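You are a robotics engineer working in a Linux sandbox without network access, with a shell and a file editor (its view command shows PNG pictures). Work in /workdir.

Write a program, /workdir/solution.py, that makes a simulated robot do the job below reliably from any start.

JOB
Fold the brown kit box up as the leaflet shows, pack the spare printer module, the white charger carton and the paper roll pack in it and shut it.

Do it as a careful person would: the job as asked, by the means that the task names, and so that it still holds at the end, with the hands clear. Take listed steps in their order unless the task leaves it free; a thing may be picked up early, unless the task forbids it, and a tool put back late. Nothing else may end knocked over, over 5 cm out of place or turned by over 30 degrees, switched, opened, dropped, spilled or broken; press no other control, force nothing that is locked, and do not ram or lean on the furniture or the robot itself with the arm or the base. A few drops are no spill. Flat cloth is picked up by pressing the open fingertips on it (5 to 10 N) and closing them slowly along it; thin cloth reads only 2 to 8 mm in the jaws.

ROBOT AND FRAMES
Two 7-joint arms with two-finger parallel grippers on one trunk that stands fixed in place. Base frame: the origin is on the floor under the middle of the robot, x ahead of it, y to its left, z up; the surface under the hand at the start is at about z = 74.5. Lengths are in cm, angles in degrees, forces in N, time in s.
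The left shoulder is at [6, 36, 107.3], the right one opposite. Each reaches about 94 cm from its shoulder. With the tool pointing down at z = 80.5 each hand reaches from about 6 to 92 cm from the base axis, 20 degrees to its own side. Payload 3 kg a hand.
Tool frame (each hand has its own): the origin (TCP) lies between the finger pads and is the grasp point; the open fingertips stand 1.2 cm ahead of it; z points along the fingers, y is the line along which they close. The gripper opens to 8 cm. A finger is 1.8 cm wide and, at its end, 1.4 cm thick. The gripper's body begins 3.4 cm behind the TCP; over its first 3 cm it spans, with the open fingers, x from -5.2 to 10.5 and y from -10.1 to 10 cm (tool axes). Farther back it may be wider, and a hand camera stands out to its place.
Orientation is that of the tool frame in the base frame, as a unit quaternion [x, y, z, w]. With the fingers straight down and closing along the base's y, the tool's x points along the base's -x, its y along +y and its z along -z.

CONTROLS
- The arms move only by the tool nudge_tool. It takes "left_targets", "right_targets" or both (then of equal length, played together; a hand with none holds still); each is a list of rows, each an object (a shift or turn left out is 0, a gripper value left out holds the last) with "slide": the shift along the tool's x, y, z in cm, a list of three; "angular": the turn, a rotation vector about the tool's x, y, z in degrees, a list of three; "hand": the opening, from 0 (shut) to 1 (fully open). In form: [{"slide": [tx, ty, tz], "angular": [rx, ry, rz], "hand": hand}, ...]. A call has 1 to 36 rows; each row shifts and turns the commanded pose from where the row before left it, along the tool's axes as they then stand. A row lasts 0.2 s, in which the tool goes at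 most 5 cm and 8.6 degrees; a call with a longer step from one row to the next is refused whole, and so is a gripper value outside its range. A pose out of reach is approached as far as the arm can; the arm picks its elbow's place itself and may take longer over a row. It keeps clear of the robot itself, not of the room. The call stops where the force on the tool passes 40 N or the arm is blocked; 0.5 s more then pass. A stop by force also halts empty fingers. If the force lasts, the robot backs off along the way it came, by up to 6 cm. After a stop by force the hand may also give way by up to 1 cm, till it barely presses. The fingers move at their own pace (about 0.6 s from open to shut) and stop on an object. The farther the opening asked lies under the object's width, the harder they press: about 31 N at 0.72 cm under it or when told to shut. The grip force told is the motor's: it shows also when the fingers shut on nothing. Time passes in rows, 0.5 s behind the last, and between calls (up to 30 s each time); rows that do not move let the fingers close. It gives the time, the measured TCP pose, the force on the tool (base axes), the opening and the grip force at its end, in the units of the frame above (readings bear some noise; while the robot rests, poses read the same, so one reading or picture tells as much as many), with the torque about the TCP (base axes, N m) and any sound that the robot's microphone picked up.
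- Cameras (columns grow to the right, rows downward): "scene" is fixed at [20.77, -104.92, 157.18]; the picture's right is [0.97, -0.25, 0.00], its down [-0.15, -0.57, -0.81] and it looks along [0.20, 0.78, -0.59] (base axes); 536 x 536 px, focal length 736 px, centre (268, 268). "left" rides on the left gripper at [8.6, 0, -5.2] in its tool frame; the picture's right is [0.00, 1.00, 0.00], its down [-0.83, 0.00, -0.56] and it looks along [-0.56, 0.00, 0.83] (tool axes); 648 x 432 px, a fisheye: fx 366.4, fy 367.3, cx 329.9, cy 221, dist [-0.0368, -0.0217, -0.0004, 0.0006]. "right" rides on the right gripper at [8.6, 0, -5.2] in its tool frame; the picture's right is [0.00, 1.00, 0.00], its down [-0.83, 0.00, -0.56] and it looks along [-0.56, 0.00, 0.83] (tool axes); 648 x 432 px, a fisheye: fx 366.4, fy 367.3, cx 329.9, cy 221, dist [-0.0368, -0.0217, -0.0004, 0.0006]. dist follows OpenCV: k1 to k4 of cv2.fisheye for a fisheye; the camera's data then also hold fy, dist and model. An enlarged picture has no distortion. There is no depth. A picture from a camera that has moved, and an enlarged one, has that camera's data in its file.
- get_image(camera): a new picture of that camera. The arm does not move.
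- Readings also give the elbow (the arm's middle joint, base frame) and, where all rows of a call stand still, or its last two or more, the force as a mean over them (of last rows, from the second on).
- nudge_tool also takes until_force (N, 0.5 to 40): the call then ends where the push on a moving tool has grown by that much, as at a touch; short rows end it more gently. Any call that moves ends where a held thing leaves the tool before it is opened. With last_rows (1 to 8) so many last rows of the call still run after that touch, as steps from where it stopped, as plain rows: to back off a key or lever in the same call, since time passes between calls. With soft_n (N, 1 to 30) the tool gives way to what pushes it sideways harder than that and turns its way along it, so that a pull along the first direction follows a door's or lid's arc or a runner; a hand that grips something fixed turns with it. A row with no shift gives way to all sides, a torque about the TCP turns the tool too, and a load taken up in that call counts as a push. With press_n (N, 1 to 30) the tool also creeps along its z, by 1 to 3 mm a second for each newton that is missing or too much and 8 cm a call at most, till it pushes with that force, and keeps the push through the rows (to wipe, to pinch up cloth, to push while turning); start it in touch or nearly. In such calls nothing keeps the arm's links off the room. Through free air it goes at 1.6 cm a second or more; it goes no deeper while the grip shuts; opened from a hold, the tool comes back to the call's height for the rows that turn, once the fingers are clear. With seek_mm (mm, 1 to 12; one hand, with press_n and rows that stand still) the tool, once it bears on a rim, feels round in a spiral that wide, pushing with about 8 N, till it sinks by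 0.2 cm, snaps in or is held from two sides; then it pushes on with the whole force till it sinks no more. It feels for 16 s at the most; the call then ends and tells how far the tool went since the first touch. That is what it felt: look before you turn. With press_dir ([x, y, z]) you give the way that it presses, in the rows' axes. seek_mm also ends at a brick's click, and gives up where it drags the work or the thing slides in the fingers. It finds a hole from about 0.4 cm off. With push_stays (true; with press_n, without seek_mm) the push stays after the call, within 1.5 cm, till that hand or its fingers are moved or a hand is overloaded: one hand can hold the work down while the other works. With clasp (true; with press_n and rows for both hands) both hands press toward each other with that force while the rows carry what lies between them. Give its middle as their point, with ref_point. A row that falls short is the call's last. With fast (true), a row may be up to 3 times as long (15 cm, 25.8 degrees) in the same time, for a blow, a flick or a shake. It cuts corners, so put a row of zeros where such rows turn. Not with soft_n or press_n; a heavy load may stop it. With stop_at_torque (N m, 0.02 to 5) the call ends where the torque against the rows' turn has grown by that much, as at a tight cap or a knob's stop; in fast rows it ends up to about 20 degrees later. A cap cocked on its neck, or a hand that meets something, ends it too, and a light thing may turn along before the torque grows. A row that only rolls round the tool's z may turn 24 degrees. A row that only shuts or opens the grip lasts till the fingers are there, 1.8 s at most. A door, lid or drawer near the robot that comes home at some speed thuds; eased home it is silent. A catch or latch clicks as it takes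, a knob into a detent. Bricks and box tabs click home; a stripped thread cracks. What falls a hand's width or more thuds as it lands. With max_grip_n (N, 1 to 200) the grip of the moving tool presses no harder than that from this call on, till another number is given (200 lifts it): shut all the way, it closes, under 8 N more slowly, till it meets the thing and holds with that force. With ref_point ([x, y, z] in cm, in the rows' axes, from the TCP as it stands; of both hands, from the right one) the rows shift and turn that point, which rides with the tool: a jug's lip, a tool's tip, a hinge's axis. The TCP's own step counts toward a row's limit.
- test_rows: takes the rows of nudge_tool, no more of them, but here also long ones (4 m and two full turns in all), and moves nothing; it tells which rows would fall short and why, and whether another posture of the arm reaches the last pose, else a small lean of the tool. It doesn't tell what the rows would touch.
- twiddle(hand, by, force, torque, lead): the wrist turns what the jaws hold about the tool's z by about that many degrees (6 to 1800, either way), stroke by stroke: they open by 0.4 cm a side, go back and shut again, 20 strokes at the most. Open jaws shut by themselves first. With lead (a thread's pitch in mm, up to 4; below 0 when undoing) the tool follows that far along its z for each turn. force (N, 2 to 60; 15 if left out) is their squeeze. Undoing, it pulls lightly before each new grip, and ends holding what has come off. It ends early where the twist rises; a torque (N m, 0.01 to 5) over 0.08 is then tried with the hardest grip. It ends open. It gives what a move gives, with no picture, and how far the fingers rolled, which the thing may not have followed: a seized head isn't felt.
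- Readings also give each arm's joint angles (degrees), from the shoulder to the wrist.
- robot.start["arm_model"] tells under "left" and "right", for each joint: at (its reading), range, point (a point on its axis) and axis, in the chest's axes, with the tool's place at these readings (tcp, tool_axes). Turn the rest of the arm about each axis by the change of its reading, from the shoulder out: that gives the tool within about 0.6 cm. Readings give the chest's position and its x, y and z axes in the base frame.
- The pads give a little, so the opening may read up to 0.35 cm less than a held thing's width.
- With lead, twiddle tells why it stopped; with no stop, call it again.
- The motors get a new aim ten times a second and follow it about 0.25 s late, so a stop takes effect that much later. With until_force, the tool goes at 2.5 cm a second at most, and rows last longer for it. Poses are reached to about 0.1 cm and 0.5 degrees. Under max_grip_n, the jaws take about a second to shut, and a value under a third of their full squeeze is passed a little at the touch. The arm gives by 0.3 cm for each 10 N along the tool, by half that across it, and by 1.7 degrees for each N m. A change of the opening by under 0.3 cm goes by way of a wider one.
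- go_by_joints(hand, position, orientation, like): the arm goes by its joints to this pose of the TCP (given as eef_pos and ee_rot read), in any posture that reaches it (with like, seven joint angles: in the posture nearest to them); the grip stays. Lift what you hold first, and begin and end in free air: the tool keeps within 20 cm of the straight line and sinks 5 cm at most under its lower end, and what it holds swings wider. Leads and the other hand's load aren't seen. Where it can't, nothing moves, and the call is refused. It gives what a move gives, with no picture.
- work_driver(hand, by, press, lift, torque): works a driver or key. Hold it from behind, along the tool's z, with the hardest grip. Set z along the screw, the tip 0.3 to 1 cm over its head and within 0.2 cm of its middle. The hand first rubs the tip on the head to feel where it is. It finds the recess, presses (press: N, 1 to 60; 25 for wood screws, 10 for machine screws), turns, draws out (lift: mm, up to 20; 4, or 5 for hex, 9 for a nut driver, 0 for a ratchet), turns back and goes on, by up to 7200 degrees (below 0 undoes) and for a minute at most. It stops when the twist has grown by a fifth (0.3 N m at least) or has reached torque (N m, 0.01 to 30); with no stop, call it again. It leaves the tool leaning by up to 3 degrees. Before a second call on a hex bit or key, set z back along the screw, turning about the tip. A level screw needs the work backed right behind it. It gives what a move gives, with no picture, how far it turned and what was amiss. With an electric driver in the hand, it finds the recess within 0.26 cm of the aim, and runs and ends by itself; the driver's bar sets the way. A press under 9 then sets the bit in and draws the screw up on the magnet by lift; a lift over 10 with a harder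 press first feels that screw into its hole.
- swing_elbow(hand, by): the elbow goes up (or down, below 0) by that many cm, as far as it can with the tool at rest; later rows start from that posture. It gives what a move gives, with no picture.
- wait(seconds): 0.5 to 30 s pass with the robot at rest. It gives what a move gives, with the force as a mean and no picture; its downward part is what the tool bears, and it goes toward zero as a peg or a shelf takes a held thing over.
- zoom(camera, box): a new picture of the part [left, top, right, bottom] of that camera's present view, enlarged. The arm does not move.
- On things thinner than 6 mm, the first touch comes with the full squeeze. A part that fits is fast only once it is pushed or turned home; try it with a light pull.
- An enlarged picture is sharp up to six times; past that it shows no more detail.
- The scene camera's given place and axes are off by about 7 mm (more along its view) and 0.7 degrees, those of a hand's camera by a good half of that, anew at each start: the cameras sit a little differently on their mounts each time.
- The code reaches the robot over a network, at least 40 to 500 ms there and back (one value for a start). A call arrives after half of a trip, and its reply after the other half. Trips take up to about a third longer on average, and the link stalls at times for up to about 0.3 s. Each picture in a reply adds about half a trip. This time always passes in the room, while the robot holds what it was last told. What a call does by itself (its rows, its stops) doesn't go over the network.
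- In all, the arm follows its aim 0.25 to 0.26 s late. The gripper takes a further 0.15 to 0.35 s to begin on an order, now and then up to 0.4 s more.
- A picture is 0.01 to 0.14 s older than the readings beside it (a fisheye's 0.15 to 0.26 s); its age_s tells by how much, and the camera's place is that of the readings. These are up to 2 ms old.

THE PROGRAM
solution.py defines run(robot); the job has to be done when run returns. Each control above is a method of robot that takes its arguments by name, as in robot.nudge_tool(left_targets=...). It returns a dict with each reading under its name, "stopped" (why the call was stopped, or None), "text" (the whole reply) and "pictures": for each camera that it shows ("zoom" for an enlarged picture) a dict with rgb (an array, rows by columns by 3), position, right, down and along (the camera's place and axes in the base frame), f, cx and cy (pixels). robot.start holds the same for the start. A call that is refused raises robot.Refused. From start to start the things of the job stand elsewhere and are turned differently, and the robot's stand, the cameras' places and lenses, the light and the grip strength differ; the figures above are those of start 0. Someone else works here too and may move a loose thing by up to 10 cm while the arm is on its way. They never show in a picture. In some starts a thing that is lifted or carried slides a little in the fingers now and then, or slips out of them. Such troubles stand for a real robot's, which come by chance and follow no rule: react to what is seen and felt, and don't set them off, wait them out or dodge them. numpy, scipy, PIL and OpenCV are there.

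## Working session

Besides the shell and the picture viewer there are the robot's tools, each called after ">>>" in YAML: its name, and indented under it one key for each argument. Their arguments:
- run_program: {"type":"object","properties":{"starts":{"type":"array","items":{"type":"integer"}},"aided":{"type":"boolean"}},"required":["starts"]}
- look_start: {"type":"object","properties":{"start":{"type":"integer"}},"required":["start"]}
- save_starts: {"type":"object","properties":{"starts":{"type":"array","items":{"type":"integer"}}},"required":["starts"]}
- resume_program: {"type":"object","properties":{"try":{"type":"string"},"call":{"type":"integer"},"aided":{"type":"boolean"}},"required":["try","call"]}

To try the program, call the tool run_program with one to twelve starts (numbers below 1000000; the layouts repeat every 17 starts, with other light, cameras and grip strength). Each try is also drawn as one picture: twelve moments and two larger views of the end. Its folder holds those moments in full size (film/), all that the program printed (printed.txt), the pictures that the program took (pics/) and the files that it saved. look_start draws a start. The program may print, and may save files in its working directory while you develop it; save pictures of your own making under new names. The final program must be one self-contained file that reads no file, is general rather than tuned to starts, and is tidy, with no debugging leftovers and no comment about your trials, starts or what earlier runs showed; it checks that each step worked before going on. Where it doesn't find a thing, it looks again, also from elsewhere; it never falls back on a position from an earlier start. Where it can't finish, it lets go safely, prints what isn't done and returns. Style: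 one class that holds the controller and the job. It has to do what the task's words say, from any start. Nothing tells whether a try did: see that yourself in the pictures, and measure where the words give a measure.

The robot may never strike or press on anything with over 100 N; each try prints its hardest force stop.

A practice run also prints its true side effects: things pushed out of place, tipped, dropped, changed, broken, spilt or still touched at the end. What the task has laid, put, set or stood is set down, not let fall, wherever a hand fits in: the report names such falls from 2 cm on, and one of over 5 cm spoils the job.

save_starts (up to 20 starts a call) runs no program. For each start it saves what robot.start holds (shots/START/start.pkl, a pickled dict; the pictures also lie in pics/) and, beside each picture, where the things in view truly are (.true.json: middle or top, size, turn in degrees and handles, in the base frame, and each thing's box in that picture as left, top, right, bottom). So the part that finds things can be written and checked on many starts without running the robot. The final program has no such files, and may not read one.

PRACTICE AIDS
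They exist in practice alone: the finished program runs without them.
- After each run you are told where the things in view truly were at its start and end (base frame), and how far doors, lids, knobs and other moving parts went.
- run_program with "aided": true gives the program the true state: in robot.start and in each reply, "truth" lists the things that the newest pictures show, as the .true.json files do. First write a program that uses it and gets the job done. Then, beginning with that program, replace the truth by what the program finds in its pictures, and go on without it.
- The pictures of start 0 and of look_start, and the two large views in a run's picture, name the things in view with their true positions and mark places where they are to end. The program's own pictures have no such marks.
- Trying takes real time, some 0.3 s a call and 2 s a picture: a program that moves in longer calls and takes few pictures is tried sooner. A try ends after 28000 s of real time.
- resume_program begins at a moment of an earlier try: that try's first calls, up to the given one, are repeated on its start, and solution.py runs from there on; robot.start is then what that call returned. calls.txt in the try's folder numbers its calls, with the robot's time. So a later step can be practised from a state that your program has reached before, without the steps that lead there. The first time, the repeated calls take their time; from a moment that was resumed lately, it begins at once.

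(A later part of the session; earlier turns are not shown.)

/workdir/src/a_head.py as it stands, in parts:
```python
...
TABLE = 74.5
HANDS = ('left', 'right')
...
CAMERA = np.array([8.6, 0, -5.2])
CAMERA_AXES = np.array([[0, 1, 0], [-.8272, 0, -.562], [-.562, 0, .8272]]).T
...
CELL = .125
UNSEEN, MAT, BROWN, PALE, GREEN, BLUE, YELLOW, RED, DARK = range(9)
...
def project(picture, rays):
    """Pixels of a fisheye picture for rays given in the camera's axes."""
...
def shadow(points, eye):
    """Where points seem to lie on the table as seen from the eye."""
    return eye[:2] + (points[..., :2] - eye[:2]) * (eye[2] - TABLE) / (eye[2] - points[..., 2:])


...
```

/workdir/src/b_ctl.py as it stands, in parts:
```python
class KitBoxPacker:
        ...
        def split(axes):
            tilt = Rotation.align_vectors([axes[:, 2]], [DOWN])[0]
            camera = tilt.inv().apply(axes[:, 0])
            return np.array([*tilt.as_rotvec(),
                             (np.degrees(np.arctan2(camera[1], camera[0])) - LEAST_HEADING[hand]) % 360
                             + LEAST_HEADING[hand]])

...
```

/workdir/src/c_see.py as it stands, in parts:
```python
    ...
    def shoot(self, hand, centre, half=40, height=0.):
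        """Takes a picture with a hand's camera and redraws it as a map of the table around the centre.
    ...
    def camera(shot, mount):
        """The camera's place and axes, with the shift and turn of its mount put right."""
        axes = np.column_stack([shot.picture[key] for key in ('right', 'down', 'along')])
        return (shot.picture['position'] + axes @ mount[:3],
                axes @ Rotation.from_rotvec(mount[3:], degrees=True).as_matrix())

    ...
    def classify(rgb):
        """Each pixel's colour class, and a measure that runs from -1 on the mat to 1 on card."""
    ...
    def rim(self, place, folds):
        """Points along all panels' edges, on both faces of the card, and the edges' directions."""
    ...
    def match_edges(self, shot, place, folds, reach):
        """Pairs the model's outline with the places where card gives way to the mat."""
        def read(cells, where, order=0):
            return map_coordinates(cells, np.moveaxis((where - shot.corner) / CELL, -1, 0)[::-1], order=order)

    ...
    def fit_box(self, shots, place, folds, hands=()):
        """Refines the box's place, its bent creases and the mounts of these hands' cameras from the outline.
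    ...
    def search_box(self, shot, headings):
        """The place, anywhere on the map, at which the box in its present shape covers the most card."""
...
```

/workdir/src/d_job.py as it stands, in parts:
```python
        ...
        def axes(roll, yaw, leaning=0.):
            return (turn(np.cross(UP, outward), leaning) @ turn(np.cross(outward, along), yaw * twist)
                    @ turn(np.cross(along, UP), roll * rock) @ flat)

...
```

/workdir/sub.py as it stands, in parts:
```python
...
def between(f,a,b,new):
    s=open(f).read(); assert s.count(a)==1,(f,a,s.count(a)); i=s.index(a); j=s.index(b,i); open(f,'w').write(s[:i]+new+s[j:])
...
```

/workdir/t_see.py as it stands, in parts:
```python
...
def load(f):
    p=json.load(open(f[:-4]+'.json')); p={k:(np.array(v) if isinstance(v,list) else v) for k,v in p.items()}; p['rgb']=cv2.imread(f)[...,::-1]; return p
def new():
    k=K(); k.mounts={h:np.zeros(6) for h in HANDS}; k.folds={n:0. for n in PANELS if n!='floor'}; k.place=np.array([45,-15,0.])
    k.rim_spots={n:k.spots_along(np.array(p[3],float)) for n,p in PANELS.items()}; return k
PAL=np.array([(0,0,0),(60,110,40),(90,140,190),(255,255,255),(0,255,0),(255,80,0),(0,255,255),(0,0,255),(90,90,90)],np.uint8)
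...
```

```bash
cd /workdir; cat src/b_ctl.py; cat src/dev.py; cat mk.sh; cat rep.sh
```

```text
class KitBoxPacker:
    """The controller and the job. A step that goes wrong raises RuntimeError or returns False."""

    def __init__(self, robot):
        self.robot, self.reply = robot, robot.start
        self.aim = {hand: self.pose(hand) for hand in HANDS}  # the commanded poses
        self.mounts = {hand: np.zeros(6) for hand in HANDS}  # each camera's shift and turn on its mount
        self.rim_spots = {name: self.spots_along(np.array(panel[3], float)) for name, panel in PANELS.items()}
        self.place = np.array([45., -15., 0.])  # the box's x, y and heading; found in the survey
        self.folds = {name: 0. for name in PANELS if name != 'floor'}
        self.things = {}  # where each thing was seen last
        self.leaflet = None
        self.stations = {}
        self.holding = False  # whether the left hand pinches a wall
        self.load = None  # the grasp with which the left hand carries a thing
        self.pinning = dict.fromkeys(HANDS, 0)  # the force with which each hand holds the card down
        self.clicks = 0  # how many tabs were heard to go home

    # ------------------------------------------------------------------ moving

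    @property
    def axes(self):
        return turn(UP, self.place[2])

    def pose(self, hand):
        return (np.array(self.reply[f'{hand}_eef_pos'], float),
                Rotation.from_quat(self.reply[f'{hand}_ee_rot']).as_matrix())

    def force(self, hand):
        return np.array(self.reply.get(f'{hand}_mean force', self.reply[f'{hand}_force']), float)

    def put(self, axes, point, where):
        """The tool pose with these axes that has a point of the tool at a place, all in the box frame."""
        return placed(np.asarray(where, float) - axes @ point, self.place), self.axes @ axes

    def where(self, hand, point=(0, 0, 0), measured=False):
        """Where a point of the tool is, in the box frame."""
        position, axes = self.pose(hand) if measured else self.aim[hand]
        return self.axes.T @ (position + axes @ point - placed((0, 0, 0), self.place))

    def move(self, step=4., swing=8., rest=0, exact=True, again=3, **orders):
        """Leads one or both hands along their ways; tells whether a touch ended the move."""
        rows = {hand: rows_along(self.aim[hand], orders.pop(hand), step, swing) for hand in HANDS if hand in orders}
        count = max(map(len, rows.values())) + rest
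        for way in rows.values():
            way += [({}, *way[-1][1:])] * (count - len(way))
        for first in range(0, count, 36):
            parts = {hand: way[first:first + 36] for hand, way in rows.items()}
            self.reply = self.robot.nudge_tool(
                **{f'{hand}_targets': [row[0] for row in part] for hand, part in parts.items()}, **orders)
            stopped = self.reply['stopped']
            self.clicks += sum(line.count('click') for line in self.reply['text'].split('\n') if 'heard' in line)
            if stopped and again and self.shrug_off(stopped, rows):
                done = min(first + int(stopped.split()[3]), count - 1)
                return self.move(step, swing, 0, exact, again - 1, **orders,
                                 **{hand: [row[1:] for row in way[done:]] for hand, way in rows.items()})
            missed = [self.follow(hand, part, orders) for hand, part in parts.items()]
            if stopped and 'until_force' not in orders:
                raise RuntimeError(stopped)
            if exact and any(missed):
                raise RuntimeError('a pose was out of reach')
            if stopped:
                return True
        return False

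    def shrug_off(self, stopped, moving):
        """Tells whether a move may go on after this stop, and makes the hands ready for that.

        It may where card has only come away from both fingers, or the hand that holds it down was jolted.
        """
        jolted = [hand for hand in HANDS if self.pinning[hand] and hand not in moving and f'({hand} hand)' in stopped]
        harmless = not (self.holding or self.load) if 'left the tool' in stopped else jolted
        if not harmless:
            return False
        self.sync(*moving, *jolted)
        for hand in jolted:
            self.press_down(hand, .8 * self.pinning[hand])
        return True

    def follow(self, hand, rows, orders):
        """Keeps track of a hand's commanded pose after a call; tells whether it fell short."""
        position, axes = self.pose(hand)
        short, stopped = f'{hand} hand out of reach' in self.reply['text'], self.reply['stopped']
        if short or stopped and 'until_force' not in orders:
            self.aim[hand] = position, axes
        elif stopped:
            passed = rows_along(self.aim[hand], [row[1:3] for row in rows], .02, 8.)
            self.aim[hand] = min(passed, key=lambda row: np.linalg.norm(row[1] - position))[1:]
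        else:
            self.aim[hand] = rows[-1][1:3]
        if 'press_n' in orders:
            aim, aim_axes = self.aim[hand]
            push = aim_axes @ orders['press_dir']
            self.aim[hand] = aim + push * ((position - aim) @ push + .025 * orders['press_n']), aim_axes
        return short and np.linalg.norm(position - rows[-1][1]) > .6

    def sync(self, *hands):
        """Takes the drift out of the commanded poses of hands that bear no load."""
        self.aim.update({hand: self.pose(hand) for hand in hands})

    def go(self, hand, *way, **orders):
        return self.move(**{hand: list(way)}, **orders)

    def shift(self, hand, by, **orders):
        """Shifts a hand by a vector of the box frame."""
        position, axes = self.aim[hand]
        return self.go(hand, (position + self.axes @ by, axes), **orders)

    def stay(self, hand, rows, **orders):
        self.go(hand, self.aim[hand], rest=rows - 1, **orders)

    def grip(self, hand, opening, **orders):
        self.go(hand, (*self.aim[hand], opening), rest=5, **orders)
        return self.reply[f'{hand}_opening']

    def pressing(self, hand, direction, force):
        return dict(press_n=force, press_dir=(self.aim[hand][1].T @ self.axes @ direction).tolist())

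    @staticmethod
    def wrist_way(hand, start, end):
        """Tool axes between two others, with the wrist turning the way that its range allows."""
        def split(axes):
            tilt = Rotation.align_vectors([axes[:, 2]], [DOWN])[0]
            camera = tilt.inv().apply(axes[:, 0])
            return np.array([*tilt.as_rotvec(),
                             (np.degrees(np.arctan2(camera[1], camera[0])) - LEAST_HEADING[hand]) % 360
                             + LEAST_HEADING[hand]])

        return [Rotation.from_rotvec(mix[:3]).as_matrix() @ pointing_down(level(mix[3]))
                for mix in np.linspace(split(start), split(end), 5)[1:]]

    def travel(self, height=14., exact=True, **goals):
        """Takes hands up to this height over the table, across and down to their goals."""
        ways = {}
        for hand, (goal, goal_axes, *opening) in goals.items():
            position, axes = self.aim[hand]
            start, end = (np.array([*point[:2], max(point[2], TABLE + height)]) for point in (position, goal))
            across = zip(np.linspace(start, end, 5)[1:], self.wrist_way(hand, axes, goal_axes))
            ways[hand] = [(start, axes), *((*pose, *opening) for pose in across), (goal, goal_axes)]
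        self.move(**ways, rest=1, exact=exact)
        self.sync(*goals)

    def fly(self, hand, goal, height=14.):
        """Travels to just over a pose, then settles into it with the drift of the flight taken out."""
        self.travel(height, **{hand: (goal[0] + .7 * UP, *goal[1:])})
        self.go(hand, goal, step=.5)

    def untwist(self):
        """Brings back the elbow of each arm that has wound itself up and whose hand is in free air."""
        for hand in HANDS:
            (position, axes), joints = self.aim[hand], self.reply[f'{hand}_joint angles']
            if position[2] > TABLE + 24 and abs(joints[0] - joints[2]) > 32:
                share = (joints[0] + joints[2]) / 2
                self.reply = self.robot.go_by_joints(
                    hand=hand, position=position.tolist(), orientation=Rotation.from_matrix(axes).as_quat().tolist(),
                    like=[share, -15, share, joints[3], 0, *joints[5:]])
                self.sync(hand)

    @staticmethod
    def standby(hand):
        return np.array([44., 30. if hand == 'left' else -48., TABLE + 26]), pointing_down(-X)

    def pin(self, hand, spot, axes, opening, force):
        """Holds the card down with the fingertips at a spot of the box frame."""
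        lowest = CAMERA_CORNER if axes[2, 0] < 0 else BACK_CORNER
        self.fly(hand, (*self.put(axes, lowest, (*spot, 1.2)), opening))
        self.touch_down(hand, force)

    def touch_down(self, hand, force):
        if not self.shift(hand, 3 * DOWN, step=.4, until_force=3):
            raise RuntimeError('there was nothing to press on')
        self.press_down(hand, force)

    def press_down(self, hand, force):
        self.pinning[hand] = force
        self.stay(hand, 7, push_stays=True, **self.pressing(hand, DOWN, force))

    def unpin(self, hand):
        """Takes the load off a pressing hand. A stop by force as the card comes free does no harm."""
        self.pinning[hand] = 0
        self.shift(hand, .9 * UP, step=.3, until_force=40)
        self.sync(hand)

    def let_go(self):
        """Puts back what is carried, lets go of the box and takes both hands up and away.

        A hand that holds the card down rises last, so that the other one cannot lift the box.
        """
        grasp, self.load = self.load, None
        if grasp and abs(self.reply['left_opening'] - grasp.width) < 1:
            self.set_down(grasp, grasp.pose)
        if self.holding:
            self.release()
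        for hand in sorted(HANDS, key=self.pinning.get):
            if self.aim[hand][0][2] < TABLE + 12:
                opening = self.reply[f'{hand}_opening']
                if opening > .15 and self.reply[f'{hand}_gripper_force'] > 3:
                    self.grip(hand, opening + 3)
                self.unpin(hand)
                self.shift(hand, 5 * UP, step=1.5, exact=False)
        self.travel(20., exact=False, **{hand: self.standby(hand) for hand in HANDS})



import json, pickle, base64, time
np.set_printoptions(suppress=True, precision=2, linewidth=200)
class Spy:
    def __init__(s, robot): s.r=robot; s.start=robot.start; s.Refused=robot.Refused; s.n=OFFSET; s.truth={}; s.see(robot.start); s.log=open('log.txt','w'); s.owner=None
    def see(s, r):
        for t in r.get('truth',[]): s.truth[t['name']]=t
    def angles(s): return ' '.join(f"{''.join(w[0] for w in k[14:].split())}={t['now']:.0f}" for k,t in sorted(s.truth.items()) if 'now' in t and abs(t['now'])>.5)
    def __getattr__(s, name):
        def call(**kw):
            import sys
            r=getattr(s.r,name)(**kw); s.n+=1; old=dict(s.truth); s.see(r); o=s.owner; extra=''
            for t in r.get('truth',[]):
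                if 'now' in t or t['name'] not in old or 'centre' not in t or 'inside' in t['name'] or 'divider' in t['name'] or 'kit box' in t['name']: continue
                d=np.subtract(t['centre'],old[t['name']]['centre'])
                if 'left_eef_pos' in r and any(k in t['name'] for k in THINGS) and np.linalg.norm(np.subtract(r['left_eef_pos'],t['centre']))<4 and r['left_gripper_force']>5:
                    extra+=f" HELD{np.round(Rotation.from_quat(r['left_ee_rot']).inv().apply(np.subtract(t['centre'],r['left_eef_pos'])),1)}t{t['tilt']}"
                elif np.linalg.norm(d)>(.5 if 'box' not in t['name'] else 2.5): extra+=f" MOVED {t['name'][-8:]}{np.round(d,1)}t{t.get('tilt')}"
            f=sys._getframe(); names=[]
            while f and len(names)<3:
                if f.f_code.co_name not in ('call','move','go','shift','stay','fly','travel'): names.append(f'{f.f_code.co_name}:{f.f_lineno}')
                f=f.f_back
            line=f"#{s.n} {r.get('time',0):.0f} {'<'.join(names[:2])} "
            if name=='nudge_tool':
                for h in HANDS:
                    if h+'_targets' in kw: line+=f"{h[0]}{o.axes.T@(r[h+'_eef_pos']-placed((0,0,0),o.place))} F{np.round(o.axes.T@r.get(h+'_mean force',r[h+'_force']),1)} o{r[h+'_opening']} "
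                b=s.truth.get('brown kit box')
                if b: line+=f"box{np.round(o.axes.T@(b['centre']-placed((0,0,0),o.place)),1)} {(b['yaw']-o.place[2])%360-180:.0f} "
                line+=s.angles()+(' STOP '+r['stopped'][:150] if r['stopped'] else '')
                for h in HANDS:
                    if h+'_targets' in kw and o.leaflet is not None:
                        p,R=o.aim[h]; worst=-9
                        for row in kw[h+'_targets']:
                            p=p+R@row.get('slide',[0,0,0]); R=R@Rotation.from_rotvec(row.get('angular',[0,0,0]),degrees=True).as_matrix()
                            pts=p+HAND_OUTLINE@R.T; pts=pts[pts[:,2]<TABLE+28]
                            if len(pts): worst=max(worst,o.past_leaflet(pts).max())
                        if worst>0: line+=f' !!LEAFLET {h} {worst:.1f}'
                line+=''.join(' !!'+l.replace('out of reach, approached as far as the arm can','OOR')[:200] for l in r['text'].split('\n') if 'out of reach' in l or 'heard' in l)
            if 'left_elbow' in r:
                with open('joints.txt','a') as f: f.write(f"#{s.n} {names[0]} "+' '.join(f"{h[0]} {np.round(r[h+'_eef_pos']).astype(int)} q{np.round(r[h+'_joint angles']).astype(int)} e{np.round(r[h+'_elbow']).astype(int)}" for h in HANDS)+'\n')
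            s.log.write(line+extra+'\n'); s.log.flush()
            return r
        return call
class Dev(KitBoxPacker):
    KEYS=('mounts','place','folds','things','leaflet','stations','holding','load','pinning','clicks','aim')
    def attempt(self, what, step, arguments, creases):
        pickle.dump(({k:getattr(self,k) for k in self.KEYS},what),open(f'state_{self.robot.n}.pkl','wb'))
        self.robot.log.write(f'== {what} at {self.robot.n}\n')
        if STOP and what.startswith(STOP): return False
        ok=super().attempt(what, step, arguments, creases)
        b=self.robot.truth.get('brown kit box')
        e=np.array([*(self.place[:2]-b['centre'][:2]),(self.place[2]-b['yaw'])%360-180]) if b else self.place
        line=f"#{self.robot.n} {what[5:]} {'' if ok else 'FAILED'} {e} "+' '.join(f'{self.folds[c]:.0f}' for c in creases)
        self.robot.log.write('   '+line+' | '+self.robot.angles()+'\n')
        if what.startswith('find'): self.robot.log.write(f'   {self.mounts} {self.leaflet} {self.stations}\n')
        if VERBOSE or not ok: print(line)
        return ok
    def locate(self, shot, *unsure):
        ok=super().locate(shot,*unsure)
        self.robot.log.write(f"   locate {ok} {self.place} share {self.fit_box([shot],self.place,self.folds)[3]:.2f} "+' '.join(f"{''.join(w[0] for w in k.split())}={v:.0f}" for k,v in self.folds.items() if v)+'\n')
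        return ok
    def find_thing(self, shot, name, **kw):
        p=super().find_thing(shot,name,**kw); t=[t for k,t in self.robot.truth.items() if name in k]
        self.robot.log.write(f"   find {name} {p} true {[(x['centre'],x['yaw'],x['tilt']) for x in t]}\n")
        return p
    def recover(self, creases):
        import traceback; self.robot.log.write('   TROUBLE '+' | '.join(l.strip() for l in traceback.format_exc().split('\n')[-8:] if 'line' in l or 'Error' in l or 'Refused' in l).replace('File ','')[-300:]+'\n')
        super().recover(creases)
    def shift_of(self, name):
        place=self.things[name]; d=super().shift_of(name); t=[t for k,t in self.robot.truth.items() if name in k]
        self.robot.log.write(f"   shift {name} {d} true {[np.round(x['centre'][:2]-place[:2],2) for x in t]}\n")
        return d
    def steps(self):
        steps=super().steps()
        while FIRST and steps[0][0]!=FIRST: steps.pop(0)
        return steps
def run(robot):
    global FIRST
    spy=Spy(robot); job=spy.owner=Dev(spy); FIRST=None
    if STATE:
        state,FIRST=pickle.loads(base64.b64decode(STATE)); job.__dict__.update(state)
    job.work()
#!/bin/bash
# ./mk.sh final | ./mk.sh [run call] ; env STOP, V
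cd /workdir; cat src/a_head.py src/b_ctl.py src/c_see.py src/d_job.py > solution.py
if [ "$1" != final ]; then
  if [ -n "$1" ]; then S=$(base64 -w0 runs/$1/state_$2.pkl); else S=""; fi
  echo "STATE='$S'; OFFSET=${2:-0}; STOP='$STOP'; VERBOSE=${V:-0}" >> solution.py; cat src/dev.py >> solution.py
fi
python3 -c "import ast;ast.parse(open('solution.py').read())"
#!/bin/bash
# ./rep.sh RUN : notable lines of each start of a run
for d in runs/$1_start*; do echo "--- $d"; grep -h 'passed its limit\|blocked\|!!LEAF\|OOR\|MOVED\|locate False\|TROUBLE\|left the tool\|FAILED' $d/log.txt | sed -e 's/ [lr]\[[^]]*\] F\[[^]]*\] o[0-9.]*//g; s/ [a-z]*=-\?[0-9]*//g; s/:[0-9]*<\([a-z_]*\):[0-9]*/<\1/; s/STOP stopped in row \([0-9]*\) (\([lr]\)[a-z]* hand): the force on the tool passed its limit at \([0-9]*\) N[^!M]*/FS\2\3 /; s/STOP stopped[^!M]*/touch /; s/  */ /g; s/box\[[^]]*\] -\?[0-9]*//' | cut -c1-${W:-130}; done
```

```bash
cd /workdir; ls runs/077_start43 runs/077_start43/pics; cat runs/077_start43/log.txt | head -60; cat t_22.py; cat t_see.py
```

```text
runs/077_start43:
calls.txt
film
film.png
joints.txt
log.txt
pics
printed.txt
solution.py
state_0.pkl

runs/077_start43/pics:
000_left.json
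000_left.png
000_right.json
000_right.png
000_scene.json
000_scene.png
002_right.json
002_right.png
003_left.json
003_left.png
006_right.json
006_right.png
010_right.json
010_right.png
013_left.json
013_left.png
017_left.json
017_left.png
019_right.json
019_right.png
020_left.json
020_left.png
023_right.json
023_right.png
027_right.json
027_right.png
030_left.json
030_left.png
034_left.json
034_left.png
036_right.json
036_right.png
037_left.json
037_left.png
040_right.json
040_right.png
044_right.json
044_right.png
047_left.json
047_left.png
051_left.json
051_left.png
053_right.json
053_right.png
054_left.json
054_left.png
057_right.json
057_right.png
061_right.json
061_right.png
064_left.json
064_left.png
068_left.json
068_left.png
== find the blank at 0
#1 3 survey:701<attempt:1394 l[-3.05 34.87 41.86] F[-0.5 -0.1  0.4] o8.01 r[ -3.02 -10.99  41.83] F[-0.4  0.1  0.7] o8.01 box[-0.9 -6.1  0.1] 0 
#2 0 shoot:393<survey:702 
#3 0 shoot:393<survey:702 
#4 7 look:683<survey:705 r[ -1.18 -12.52  29.19] F[ 0.3  0.2 -0.2] o8.01 box[-0.9 -6.1  0.1] 0 
#5 0 shoot:393<look:685 
#6 11 look:683<survey:705 r[ -0.51 -12.08  29.23] F[-0.2  0.4 -0. ] o8.01 box[-0.9 -6.1  0.1] 0 
#7 12 untwist:337<look:684 
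#8 0 shoot:393<look:685 
#9 19 survey:706<attempt:1394 l[-3.25 17.2  41.89] F[-0.   0.3  0.3] o8.01 r[ -0.97 -32.98  26.05] F[ 0.  -0.4 -0.2] o8.01 box[-0.9 -6.1  0.1] 0 
#10 0 shoot:393<survey:707 
#11 22 look:683<survey:708 l[-1.41  2.35 23.22] F[ 0.5 -0.3  0.2] o8.01 box[-0.9 -6.1  0.1] 0 
#12 24 untwist:337<look:684 
#13 0 shoot:393<look:685 
#14 28 survey:701<attempt:1394 l[-2.93 35.22 41.98] F[-0.2  0.3  0.2] o8.01 r[ -2.86 -11.22  41.97] F[ 0.  -0.2 -0.1] o8.01 box[-0.9 -6.1  0.1] 0 
#15 0 shoot:393<survey:702 
#16 0 shoot:393<survey:702 
#17 32 look:683<survey:705 r[ -1.32 -12.41  29.11] F[ 0.2 -0.3  0. ] o8.01 box[-0.9 -6.1  0.1] 0 
#18 0 shoot:393<look:685 
#19 36 look:683<survey:705 r[ -0.44 -12.04  29.11] F[-0.1  0.2 -0.1] o8.01 box[-0.9 -6.1  0.1] 0 
#20 38 untwist:337<look:684 
#21 0 shoot:393<look:685 
#22 44 survey:706<attempt:1394 l[-3.17 16.97 41.85] F[-0.1  0.4 -0. ] o8.01 r[ -1.06 -33.01  26.08] F[-0.1 -0.3  0.2] o8.01 box[-0.9 -6.1  0.1] 0 
#23 0 shoot:393<survey:707 
#24 48 look:683<survey:708 l[-1.31  2.35 23.17] F[ 0.2 -0.5 -0. ] o8.01 box[-0.9 -6.1  0.1] 0 
#25 49 untwist:337<look:684 
#26 0 shoot:393<look:685 
#27 53 survey:701<attempt:1394 l[-3.08 35.14 42.06] F[0.1 0.2 0.5] o8.01 r[ -3.01 -10.97  41.81] F[-0.3 -0.1 -0. ] o8.01 box[-0.9 -6.1  0.1] 0 
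#28 0 shoot:393<survey:702 
#29 0 shoot:393<survey:702 
#30 58 look:683<survey:705 r[ -1.08 -12.46  29.23] F[-0.2 -0.1 -0.1] o8.01 box[-0.9 -6.1  0.1] 0 
#31 0 shoot:393<look:685 
#32 61 look:683<survey:705 r[ -0.53 -12.07  29.16] F[-0.2  0.1  0.3] o8.01 box[-0.9 -6.1  0.1] 0 
#33 63 untwist:337<look:684 
#34 0 shoot:393<look:685 
#35 69 survey:706<attempt:1394 l[-2.96 16.75 41.61] F[-0.1  0.3  0.2] o8.01 r[ -1.02 -32.96  26.04] F[-0.2 -0.  -0.1] o8.01 box[-0.9 -6.1  0.1] 0 
#36 0 shoot:393<survey:707 
#37 73 look:683<survey:708 l[-1.39  2.54 23.21] F[-0.2 -0.3 -0.1] o8.01 box[-0.9 -6.1  0.1] 0 
#38 74 untwist:337<look:684 
#39 0 shoot:393<look:685 
#40 78 survey:701<attempt:1394 l[-3.23 35.13 41.92] F[-0.4  0.3  0.2] o8.01 r[ -3.07 -10.87  41.82] F[ 0.2 -0.5 -0.1] o8.01 box[-0.9 -6.1  0.1] 0 
#41 0 shoot:393<survey:702 
#42 0 shoot:393<survey:702 
#43 83 look:683<survey:705 r[ -1.05 -12.51  29.3 ] F[0.1 0.1 0.1] o8.01 box[-0.9 -6.1  0.1] 0 
#44 0 shoot:393<look:685 
#45 87 look:683<survey:705 r[ -0.52 -12.09  29.03] F[-0.1  0.2  0.1] o8.01 box[-0.9 -6.1  0.1] 0 
#46 88 untwist:337<look:684 
#47 0 shoot:393<look:685 
#48 94 survey:706<attempt:1394 l[-3.02 16.78 41.87] F[0.4 0.2 0.1] o8.01 r[ -0.93 -32.96  25.99] F[0.  0.2 0. ] o8.01 box[-0.9 -6.1  0.1] 0 
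#49 0 shoot:393<survey:707 
#50 98 look:683<survey:708 l[-1.13  2.57 23.08] F[ 0.  -0.1 -0.1] o8.01 box[-0.9 -6.1  0.1] 0 
#51 100 untwist:337<look:684 
#52 0 shoot:393<look:685 
   #52 the blank FAILED [0.9 6.1 0. ]  | 
   {'left': array([0., 0., 0., 0., 0., 0.]), 'right': array([0., 0., 0., 0., 0., 0.])} None {}
#53 104 let_go:384<work:1417 l[-0.98 45.16 25.9 ] F[-0.2  0.7  0.1] o8.01 r[ -0.97 -33.01  25.99] F[-0.2  0.  -0.4] o8.01 box[-0.9 -6.1  0.1] 0 
import pickle
exec(open('t_see.py').read().split("if __name__")[0])
class FakeRobot:
    def get_image(s,camera): return {'pictures':{camera:s.p}}
d='runs/072_start22'
st=pickle.load(open(d+'/state_244.pkl','rb'))[0]
k=new(); k.__dict__.update(st); k.robot=FakeRobot()
k.folds['near wing']=92
ims=[]
for f in ('287','304','306'):
    k.robot.p=load(d+f'/pics/{f}_right.png'); k.reply={'right_opening':8}
    shot=k.shoot('right',placed((0,-16,0),k.place),40)
    for reach in (1.6,1,.6,.3):
        m=k.match_edges(shot,k.place,k.folds,reach); print(f,reach,len(m.index),m.wanted)
    c,b=k.classify(k.robot.p['rgb'])
    rgb=k.robot.p['rgb']
    red, green, blue = np.moveaxis(cv2.GaussianBlur(rgb.astype(np.float32), (0, 0), .8) + 6, -1, 0)
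    tint = np.stack([(green - red) / (green + red), (green - blue) / (green + blue)], -1)
    print('mat',np.median(tint[c==MAT],0),'card',np.median(tint[c==BROWN],0))
    if f=='304':
        for y in range(116,140): print(y,rgb[y,400],c[y,400],'%.2f'%b[y,400],tint[y,400])
    ims.append(cv2.hconcat([cv2.resize(PAL[c][100:244,160:400],(600,360),interpolation=0),cv2.resize(rgb[100:244,160:400,::-1].copy(),(600,360),interpolation=0)]))
cv2.imwrite('pics/v.png',cv2.vconcat(ims[:2]))
import glob,json,re,time,sys
src=open('src/a_head.py').read()+'class K:\n'+open('src/c_see.py').read()
exec(src)
np.set_printoptions(suppress=True,precision=2,linewidth=200)
def load(f):
    p=json.load(open(f[:-4]+'.json')); p={k:(np.array(v) if isinstance(v,list) else v) for k,v in p.items()}; p['rgb']=cv2.imread(f)[...,::-1]; return p
def new():
    k=K(); k.mounts={h:np.zeros(6) for h in HANDS}; k.folds={n:0. for n in PANELS if n!='floor'}; k.place=np.array([45,-15,0.])
    k.rim_spots={n:k.spots_along(np.array(p[3],float)) for n,p in PANELS.items()}; return k
PAL=np.array([(0,0,0),(60,110,40),(90,140,190),(255,255,255),(0,255,0),(255,80,0),(0,255,255),(0,0,255),(90,90,90)],np.uint8)
def truth(n):
    T={}
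    for f in glob.glob(f'shots/{n%17}/pics/*.true.json'):
        for t in json.load(open(f))['things']: T[t['name']]=t
    return T
NAMES={MODULE:'spare printer module',CARTON:'white charger carton',ROLLS:'paper roll pack'}
def err(p,t,per=180): return None if p is None else np.array([*(p[:2]-t['centre'][:2]),(p[2]-t['yaw']+per/2)%per-per/2])
if __name__=='__main__':
  ims=[]
  for n in (2,3,10,11,12):
    k=new(); T=truth(n); fs=[f for f in sorted(glob.glob(f'runs/056_start{n}/pics/*_[lr]*.png')) if '/000' not in f]
    t0=time.time(); r=k.redraw(load(fs[0]),'right',8,(52,-22),45); l=k.redraw(load(fs[1]),'left',8,(52,5),40); t1=time.time()
    ok=k.locate(r,anywhere=True); t2=time.time()
    print(n,ok,err(k.place,T['brown kit box']),'share %.2f'%k.fit_box([r],k.place,k.folds)[3],'t %.1f %.1f'%(t1-t0,t2-t1),'leaf',k.find_leaflet([r,l]).ravel(),k.find_table_edge([r,l]))
    t0=time.time()
    for m,nm in NAMES.items():
        e=[]
        for f in fs[2:]:
            p=load(f); c=shadow(p['position']+p['along'],p['position'])
            if np.linalg.norm(c-T[nm]['centre'][:2])<2: e=err(k.find_thing(k.redraw(p,'left',8,c,22),m,c),T[nm])
        print('   ',m,err(k.find_thing(l,m),T[nm]),e)
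    print('   t',time.time()-t0)
    if n in (2,11): ims+=[cv2.resize(PAL[s.classes],(480,480),interpolation=cv2.INTER_NEAREST) for s in (r,l)]
  cv2.imwrite('pics/v.png',cv2.hconcat(ims))
```

```bash
cd /workdir; cat > t_43.py <<'EOF'
import pickle
exec(open('t_see.py').read().split("if __name__")[0])
class FakeRobot:
    def get_image(s,camera): return {'pictures':{camera:s.p}}
d='runs/077_start43'
k=new(); k.robot=FakeRobot(); k.reply={'right_opening':8,'left_opening':8}
ims=[]; shots=[]
for f,c,half in (('002_right',(52,-22),45),('003_left',(52,5),40),('006_right',(44,-28),40),('010_right',(44,-28),40),('013_left',(52,-5),40),('017_left',(44,-15),40)):
    k.robot.p=load(d+f'/pics/{f}.png'); shot=k.shoot(f[4:],c,half); shots.append(shot)
    c,b=k.classify(k.robot.p['rgb']); rgb=k.robot.p['rgb']
    red, green, blue = np.moveaxis(cv2.GaussianBlur(rgb.astype(np.float32), (0, 0), .8) + 6, -1, 0)
    tint = np.stack([(green - red) / (green + red), (green - blue) / (green + blue)], -1)
    print(f,'mat',np.median(tint[c==MAT],0),'card',np.median(tint[c==BROWN],0))
    ims.append(cv2.resize(cv2.hconcat([PAL[c],rgb[...,::-1].copy()]),None,fx=.5,fy=.5,interpolation=cv2.INTER_AREA))
    for reach in (1.6,.3):
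        m=k.match_edges(shot,np.array([44.1,-21.1,0]),k.folds,reach); print(f,reach,len(m.index),m.wanted)
place=k.search_box(shots[0],np.arange(-90,90,3)); print(place)
print(k.fit_box(shots,place,k.folds,HANDS))
cv2.imwrite('pics/v.png',cv2.hconcat([cv2.vconcat(ims[:3]),cv2.vconcat(ims[3:])]))
EOF
python3 t_43.py
```

```text
002_right mat [0.2  0.12] card [-0.08  0.16]
002_right 1.6 204 208
002_right 0.3 80 208
003_left mat [0.18 0.1 ] card [-0.08  0.15]
003_left 1.6 112 112
003_left 0.3 41 112
006_right mat [0.2  0.12] card [-0.08  0.16]
006_right 1.6 160 186
006_right 0.3 49 186
010_right mat [0.2  0.12] card [-0.08  0.16]
010_right 1.6 182 184
010_right 0.3 72 184
013_left mat [0.19 0.1 ] card [-0.08  0.15]
013_left 1.6 139 140
013_left 0.3 49 140
017_left mat [0.19 0.11] card [-0.08  0.15]
017_left 1.6 96 96
017_left 0.3 58 96
[ 44. -20.   0.]
(array([ 44.2 , -21.01,   0.03]), {'front wall': 0.0, 'wall top': 0.0, 'inner wall': 0.0, 'back wall': 0.0, 'lid': 0.0, 'flap': 0.0, 'near side': 0.0, 'near wing': 0.0, 'near tab': 0.0, 'near back ear': 0.0, 'near front ear': 0.0, 'far side': 0.0, 'far wing': 0.0, 'far tab': 0.0, 'far back ear': 0.0, 'far front ear': 0.0}, {'left': array([-0.09, -0.24,  0.01,  0.3 , -0.04,  0.29]), 'right': array([-0.28,  0.02,  0.16, -0.07, -0.72, -0.04])}, np.float64(0.761546723952739))
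```

View /workdir/pics/v.png

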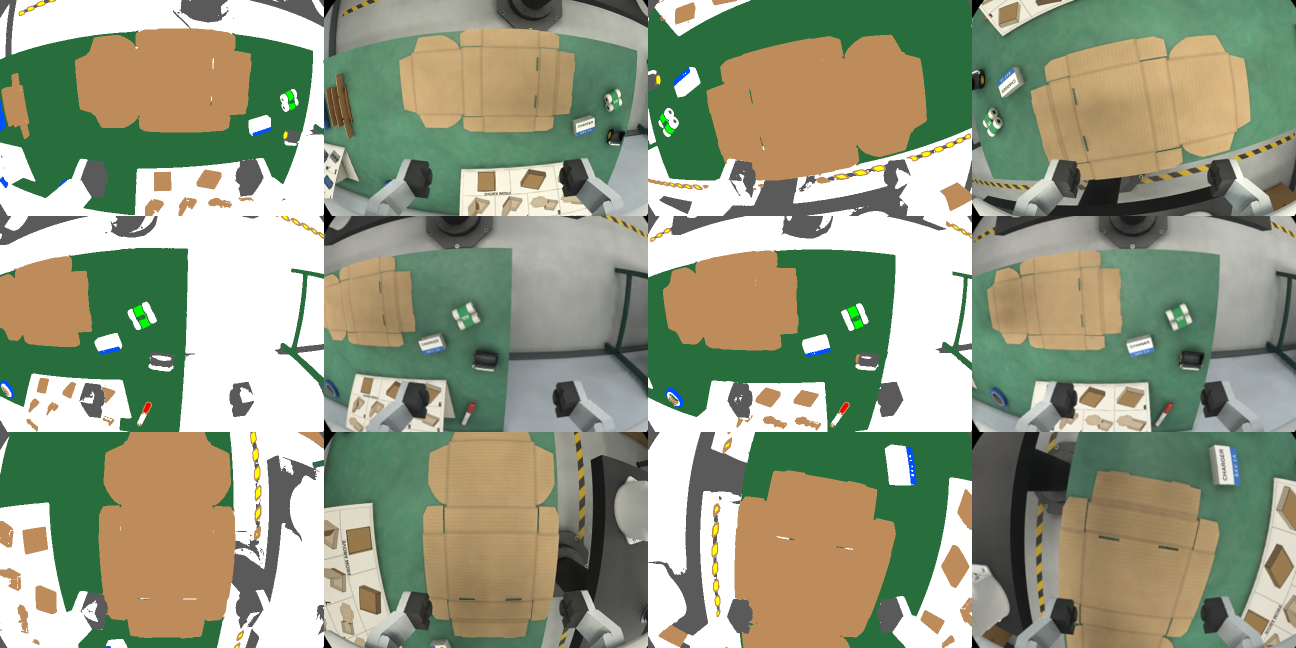

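```bash
cd /workdir; cat >> t_43.py <<'EOF'
place,folds,mounts,share=k.fit_box(shots,place,k.folds,HANDS)
k.mounts=mounts
ims=[]
for f,c,half in (('002_right',(44,-28),26),('003_left',(44,-28),26),('006_right',(44,-28),26),('010_right',(44,-28),26),('013_left',(44,-28),26),('017_left',(44,-28),26)):
    k.robot.p=load(d+f'/pics/{f}.png'); shot=k.shoot(f[4:],c,half)
    m=k.match_edges(shot,place,k.folds,1.)
    pts=k.rim(place,k.folds)[0]
    away = shadow(pts[:, m.index], shot.eye) - shadow(shot.eye + m.rays @ shot.axes.T, shot.eye)
    g=np.sum(away * m.normals, -1).max(0)
    print(f,len(g),m.wanted,np.percentile(g,[5,25,50,75,95]))
    im=PAL[shot.classes].copy()
    for p,gg in zip(pts[0][m.index],g):
        q=((p[:2]-shot.corner)/CELL).astype(int)
        cv2.circle(im,q.tolist(),2,(255,0,0) if gg<-.25 else (0,0,255) if gg>.25 else (255,255,255),-1)
    ims.append(im)
cv2.imwrite('pics/v.png',cv2.vconcat([cv2.hconcat(ims[:3]),cv2.hconcat(ims[3:])]))
print({k_:v for k_,v in k.robot.p.items() if k_!='rgb'})
EOF
python3 t_43.py | tail -8
```

```text
(array([ 44.2 , -21.01,   0.03]), {'front wall': 0.0, 'wall top': 0.0, 'inner wall': 0.0, 'back wall': 0.0, 'lid': 0.0, 'flap': 0.0, 'near side': 0.0, 'near wing': 0.0, 'near tab': 0.0, 'near back ear': 0.0, 'near front ear': 0.0, 'far side': 0.0, 'far wing': 0.0, 'far tab': 0.0, 'far back ear': 0.0, 'far front ear': 0.0}, {'left': array([-0.09, -0.24,  0.01,  0.3 , -0.04,  0.29]), 'right': array([-0.28,  0.02,  0.16, -0.07, -0.72, -0.04])}, np.float64(0.761546723952739))
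002_right 148 148 [-0.18 -0.06 -0.03 -0.    0.03]
003_left 138 139 [-0.22 -0.07 -0.02  0.01  0.07]
006_right 119 119 [-0.13 -0.04 -0.    0.03  0.08]
010_right 130 130 [-0.11 -0.04 -0.02  0.02  0.06]
013_left 151 151 [-0.21 -0.07 -0.04 -0.01  0.04]
017_left 60 60 [-0.07 -0.04 -0.02 -0.    0.22]
{'position': array([ 42.57,  -6.37, 105.67]), 'right': array([0.98, 0.17, 0.  ]), 'down': array([ 0.17, -0.96,  0.25]), 'along': array([ 0.04, -0.24, -0.97]), 'f': 366.4, 'cx': 329.9, 'cy': 221.0, 'fy': 367.3, 'dist': array([-0.04, -0.02, -0.  ,  0.  ]), 'model': 'fisheye', 'age_s': 0.173}
```

View /workdir/pics/v.png

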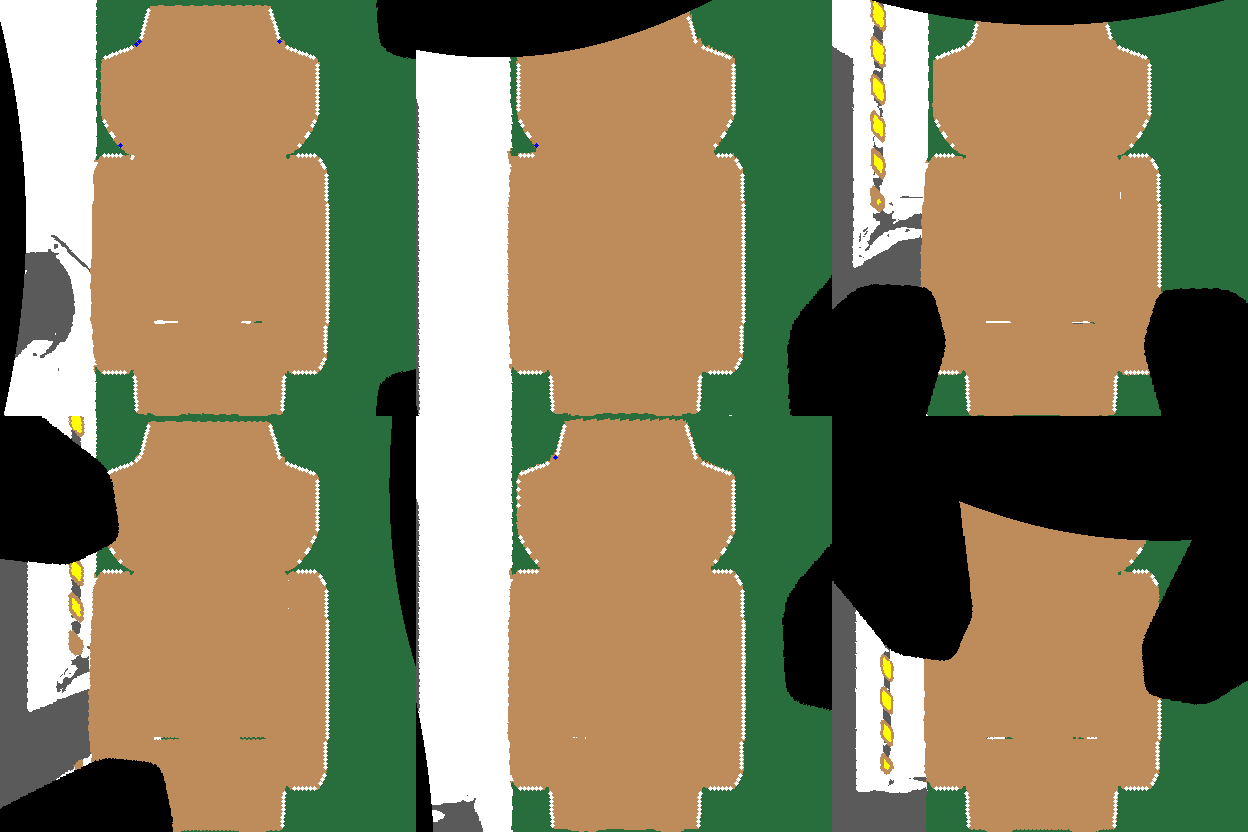

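```bash
cd /workdir; cp -r src src_077; cat sub.py; cat > /tmp/p.py <<'EOF'
exec(open('sub.py').read())
between(S,"        picture = self.robot.get_image(camera=hand)['pictures'][hand]","    @staticmethod\n    def camera(",'''        picture = self.robot.get_image(camera=hand)['pictures'][hand]
        opening = self.reply[f'{hand}_opening']
        classes, brownness = self.classify(picture['rgb'])
        for side in (-1, 1):
            finger = np.array([(x * width, side * (opening / 2 + y), z) for x in (-1, 1)
                               for width, thickness, z in ((.9, 1.4, 1.2), (1.3, 2.8, -3.4)) for y in (0, thickness)])
            outline = cv2.convexHull(project(picture, (finger - CAMERA) @ CAMERA_AXES)).astype(np.int32)
            cv2.fillConvexPoly(classes, outline, UNSEEN)
            cv2.polylines(classes, [outline], True, UNSEEN, 44)
        return self.redraw(SimpleNamespace(hand=hand, picture=picture, layers=(classes, brownness), height=height,
                                           corner=np.asarray(centre[:2], float) - half, width=2 * half))

    def redraw(self, shot):
        """Draws a shot's map by what is now known of its camera's mount."""
        shot.eye, shot.axes = self.camera(shot, self.mounts[shot.hand])
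        shot.eye[2] -= shot.height
        steps = np.arange(0, shot.width, CELL)
        cells = np.stack(np.broadcast_arrays(shot.corner[0] + steps, shot.corner[1] + steps[:, None], TABLE), -1)
        pixels = project(shot.picture, (cells - shot.eye) @ shot.axes)
        shot.classes = cv2.remap(shot.layers[0], pixels, None, cv2.INTER_NEAREST)
        shot.brownness = cv2.remap(shot.layers[1], pixels, None, cv2.INTER_LINEAR)
        shot.card = (shot.classes == BROWN).astype(np.float32) - (shot.classes == MAT)
        return shot

''')
EOF
python3 /tmp/p.py; sed -n 1,40p src/c_see.py
```

```text
def sub(f,a,b):
    s=open(f).read(); assert s.count(a)==1,(f,a[:80],s.count(a)); open(f,'w').write(s.replace(a,b))
def between(f,a,b,new):
    s=open(f).read(); assert s.count(a)==1,(f,a,s.count(a)); i=s.index(a); j=s.index(b,i); open(f,'w').write(s[:i]+new+s[j:])
A,B,S,J='src/a_head.py','src/b_ctl.py','src/c_see.py','src/d_job.py'
    # ------------------------------------------------------------------ seeing

    def shoot(self, hand, centre, half=40, height=0.):
        """Takes a picture with a hand's camera and redraws it as a map of the table around the centre.

        With a height, the map is of the plane that far over the table, which then stands in for it.
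        """
        picture = self.robot.get_image(camera=hand)['pictures'][hand]
        opening = self.reply[f'{hand}_opening']
        classes, brownness = self.classify(picture['rgb'])
        for side in (-1, 1):
            finger = np.array([(x * width, side * (opening / 2 + y), z) for x in (-1, 1)
                               for width, thickness, z in ((.9, 1.4, 1.2), (1.3, 2.8, -3.4)) for y in (0, thickness)])
            outline = cv2.convexHull(project(picture, (finger - CAMERA) @ CAMERA_AXES)).astype(np.int32)
            cv2.fillConvexPoly(classes, outline, UNSEEN)
            cv2.polylines(classes, [outline], True, UNSEEN, 44)
        return self.redraw(SimpleNamespace(hand=hand, picture=picture, layers=(classes, brownness), height=height,
                                           corner=np.asarray(centre[:2], float) - half, width=2 * half))

    def redraw(self, shot):
        """Draws a shot's map by what is now known of its camera's mount."""
        shot.eye, shot.axes = self.camera(shot, self.mounts[shot.hand])
        shot.eye[2] -= shot.height
        steps = np.arange(0, shot.width, CELL)
        cells = np.stack(np.broadcast_arrays(shot.corner[0] + steps, shot.corner[1] + steps[:, None], TABLE), -1)
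        pixels = project(shot.picture, (cells - shot.eye) @ shot.axes)
        shot.classes = cv2.remap(shot.layers[0], pixels, None, cv2.INTER_NEAREST)
        shot.brownness = cv2.remap(shot.layers[1], pixels, None, cv2.INTER_LINEAR)
        shot.card = (shot.classes == BROWN).astype(np.float32) - (shot.classes == MAT)
        return shot

    @staticmethod
    def camera(shot, mount):
        """The camera's place and axes, with the shift and turn of its mount put right."""
        axes = np.column_stack([shot.picture[key] for key in ('right', 'down', 'along')])
        return (shot.picture['position'] + axes @ mount[:3],
                axes @ Rotation.from_rotvec(mount[3:], degrees=True).as_matrix())

    @staticmethod
    def classify(rgb):
```

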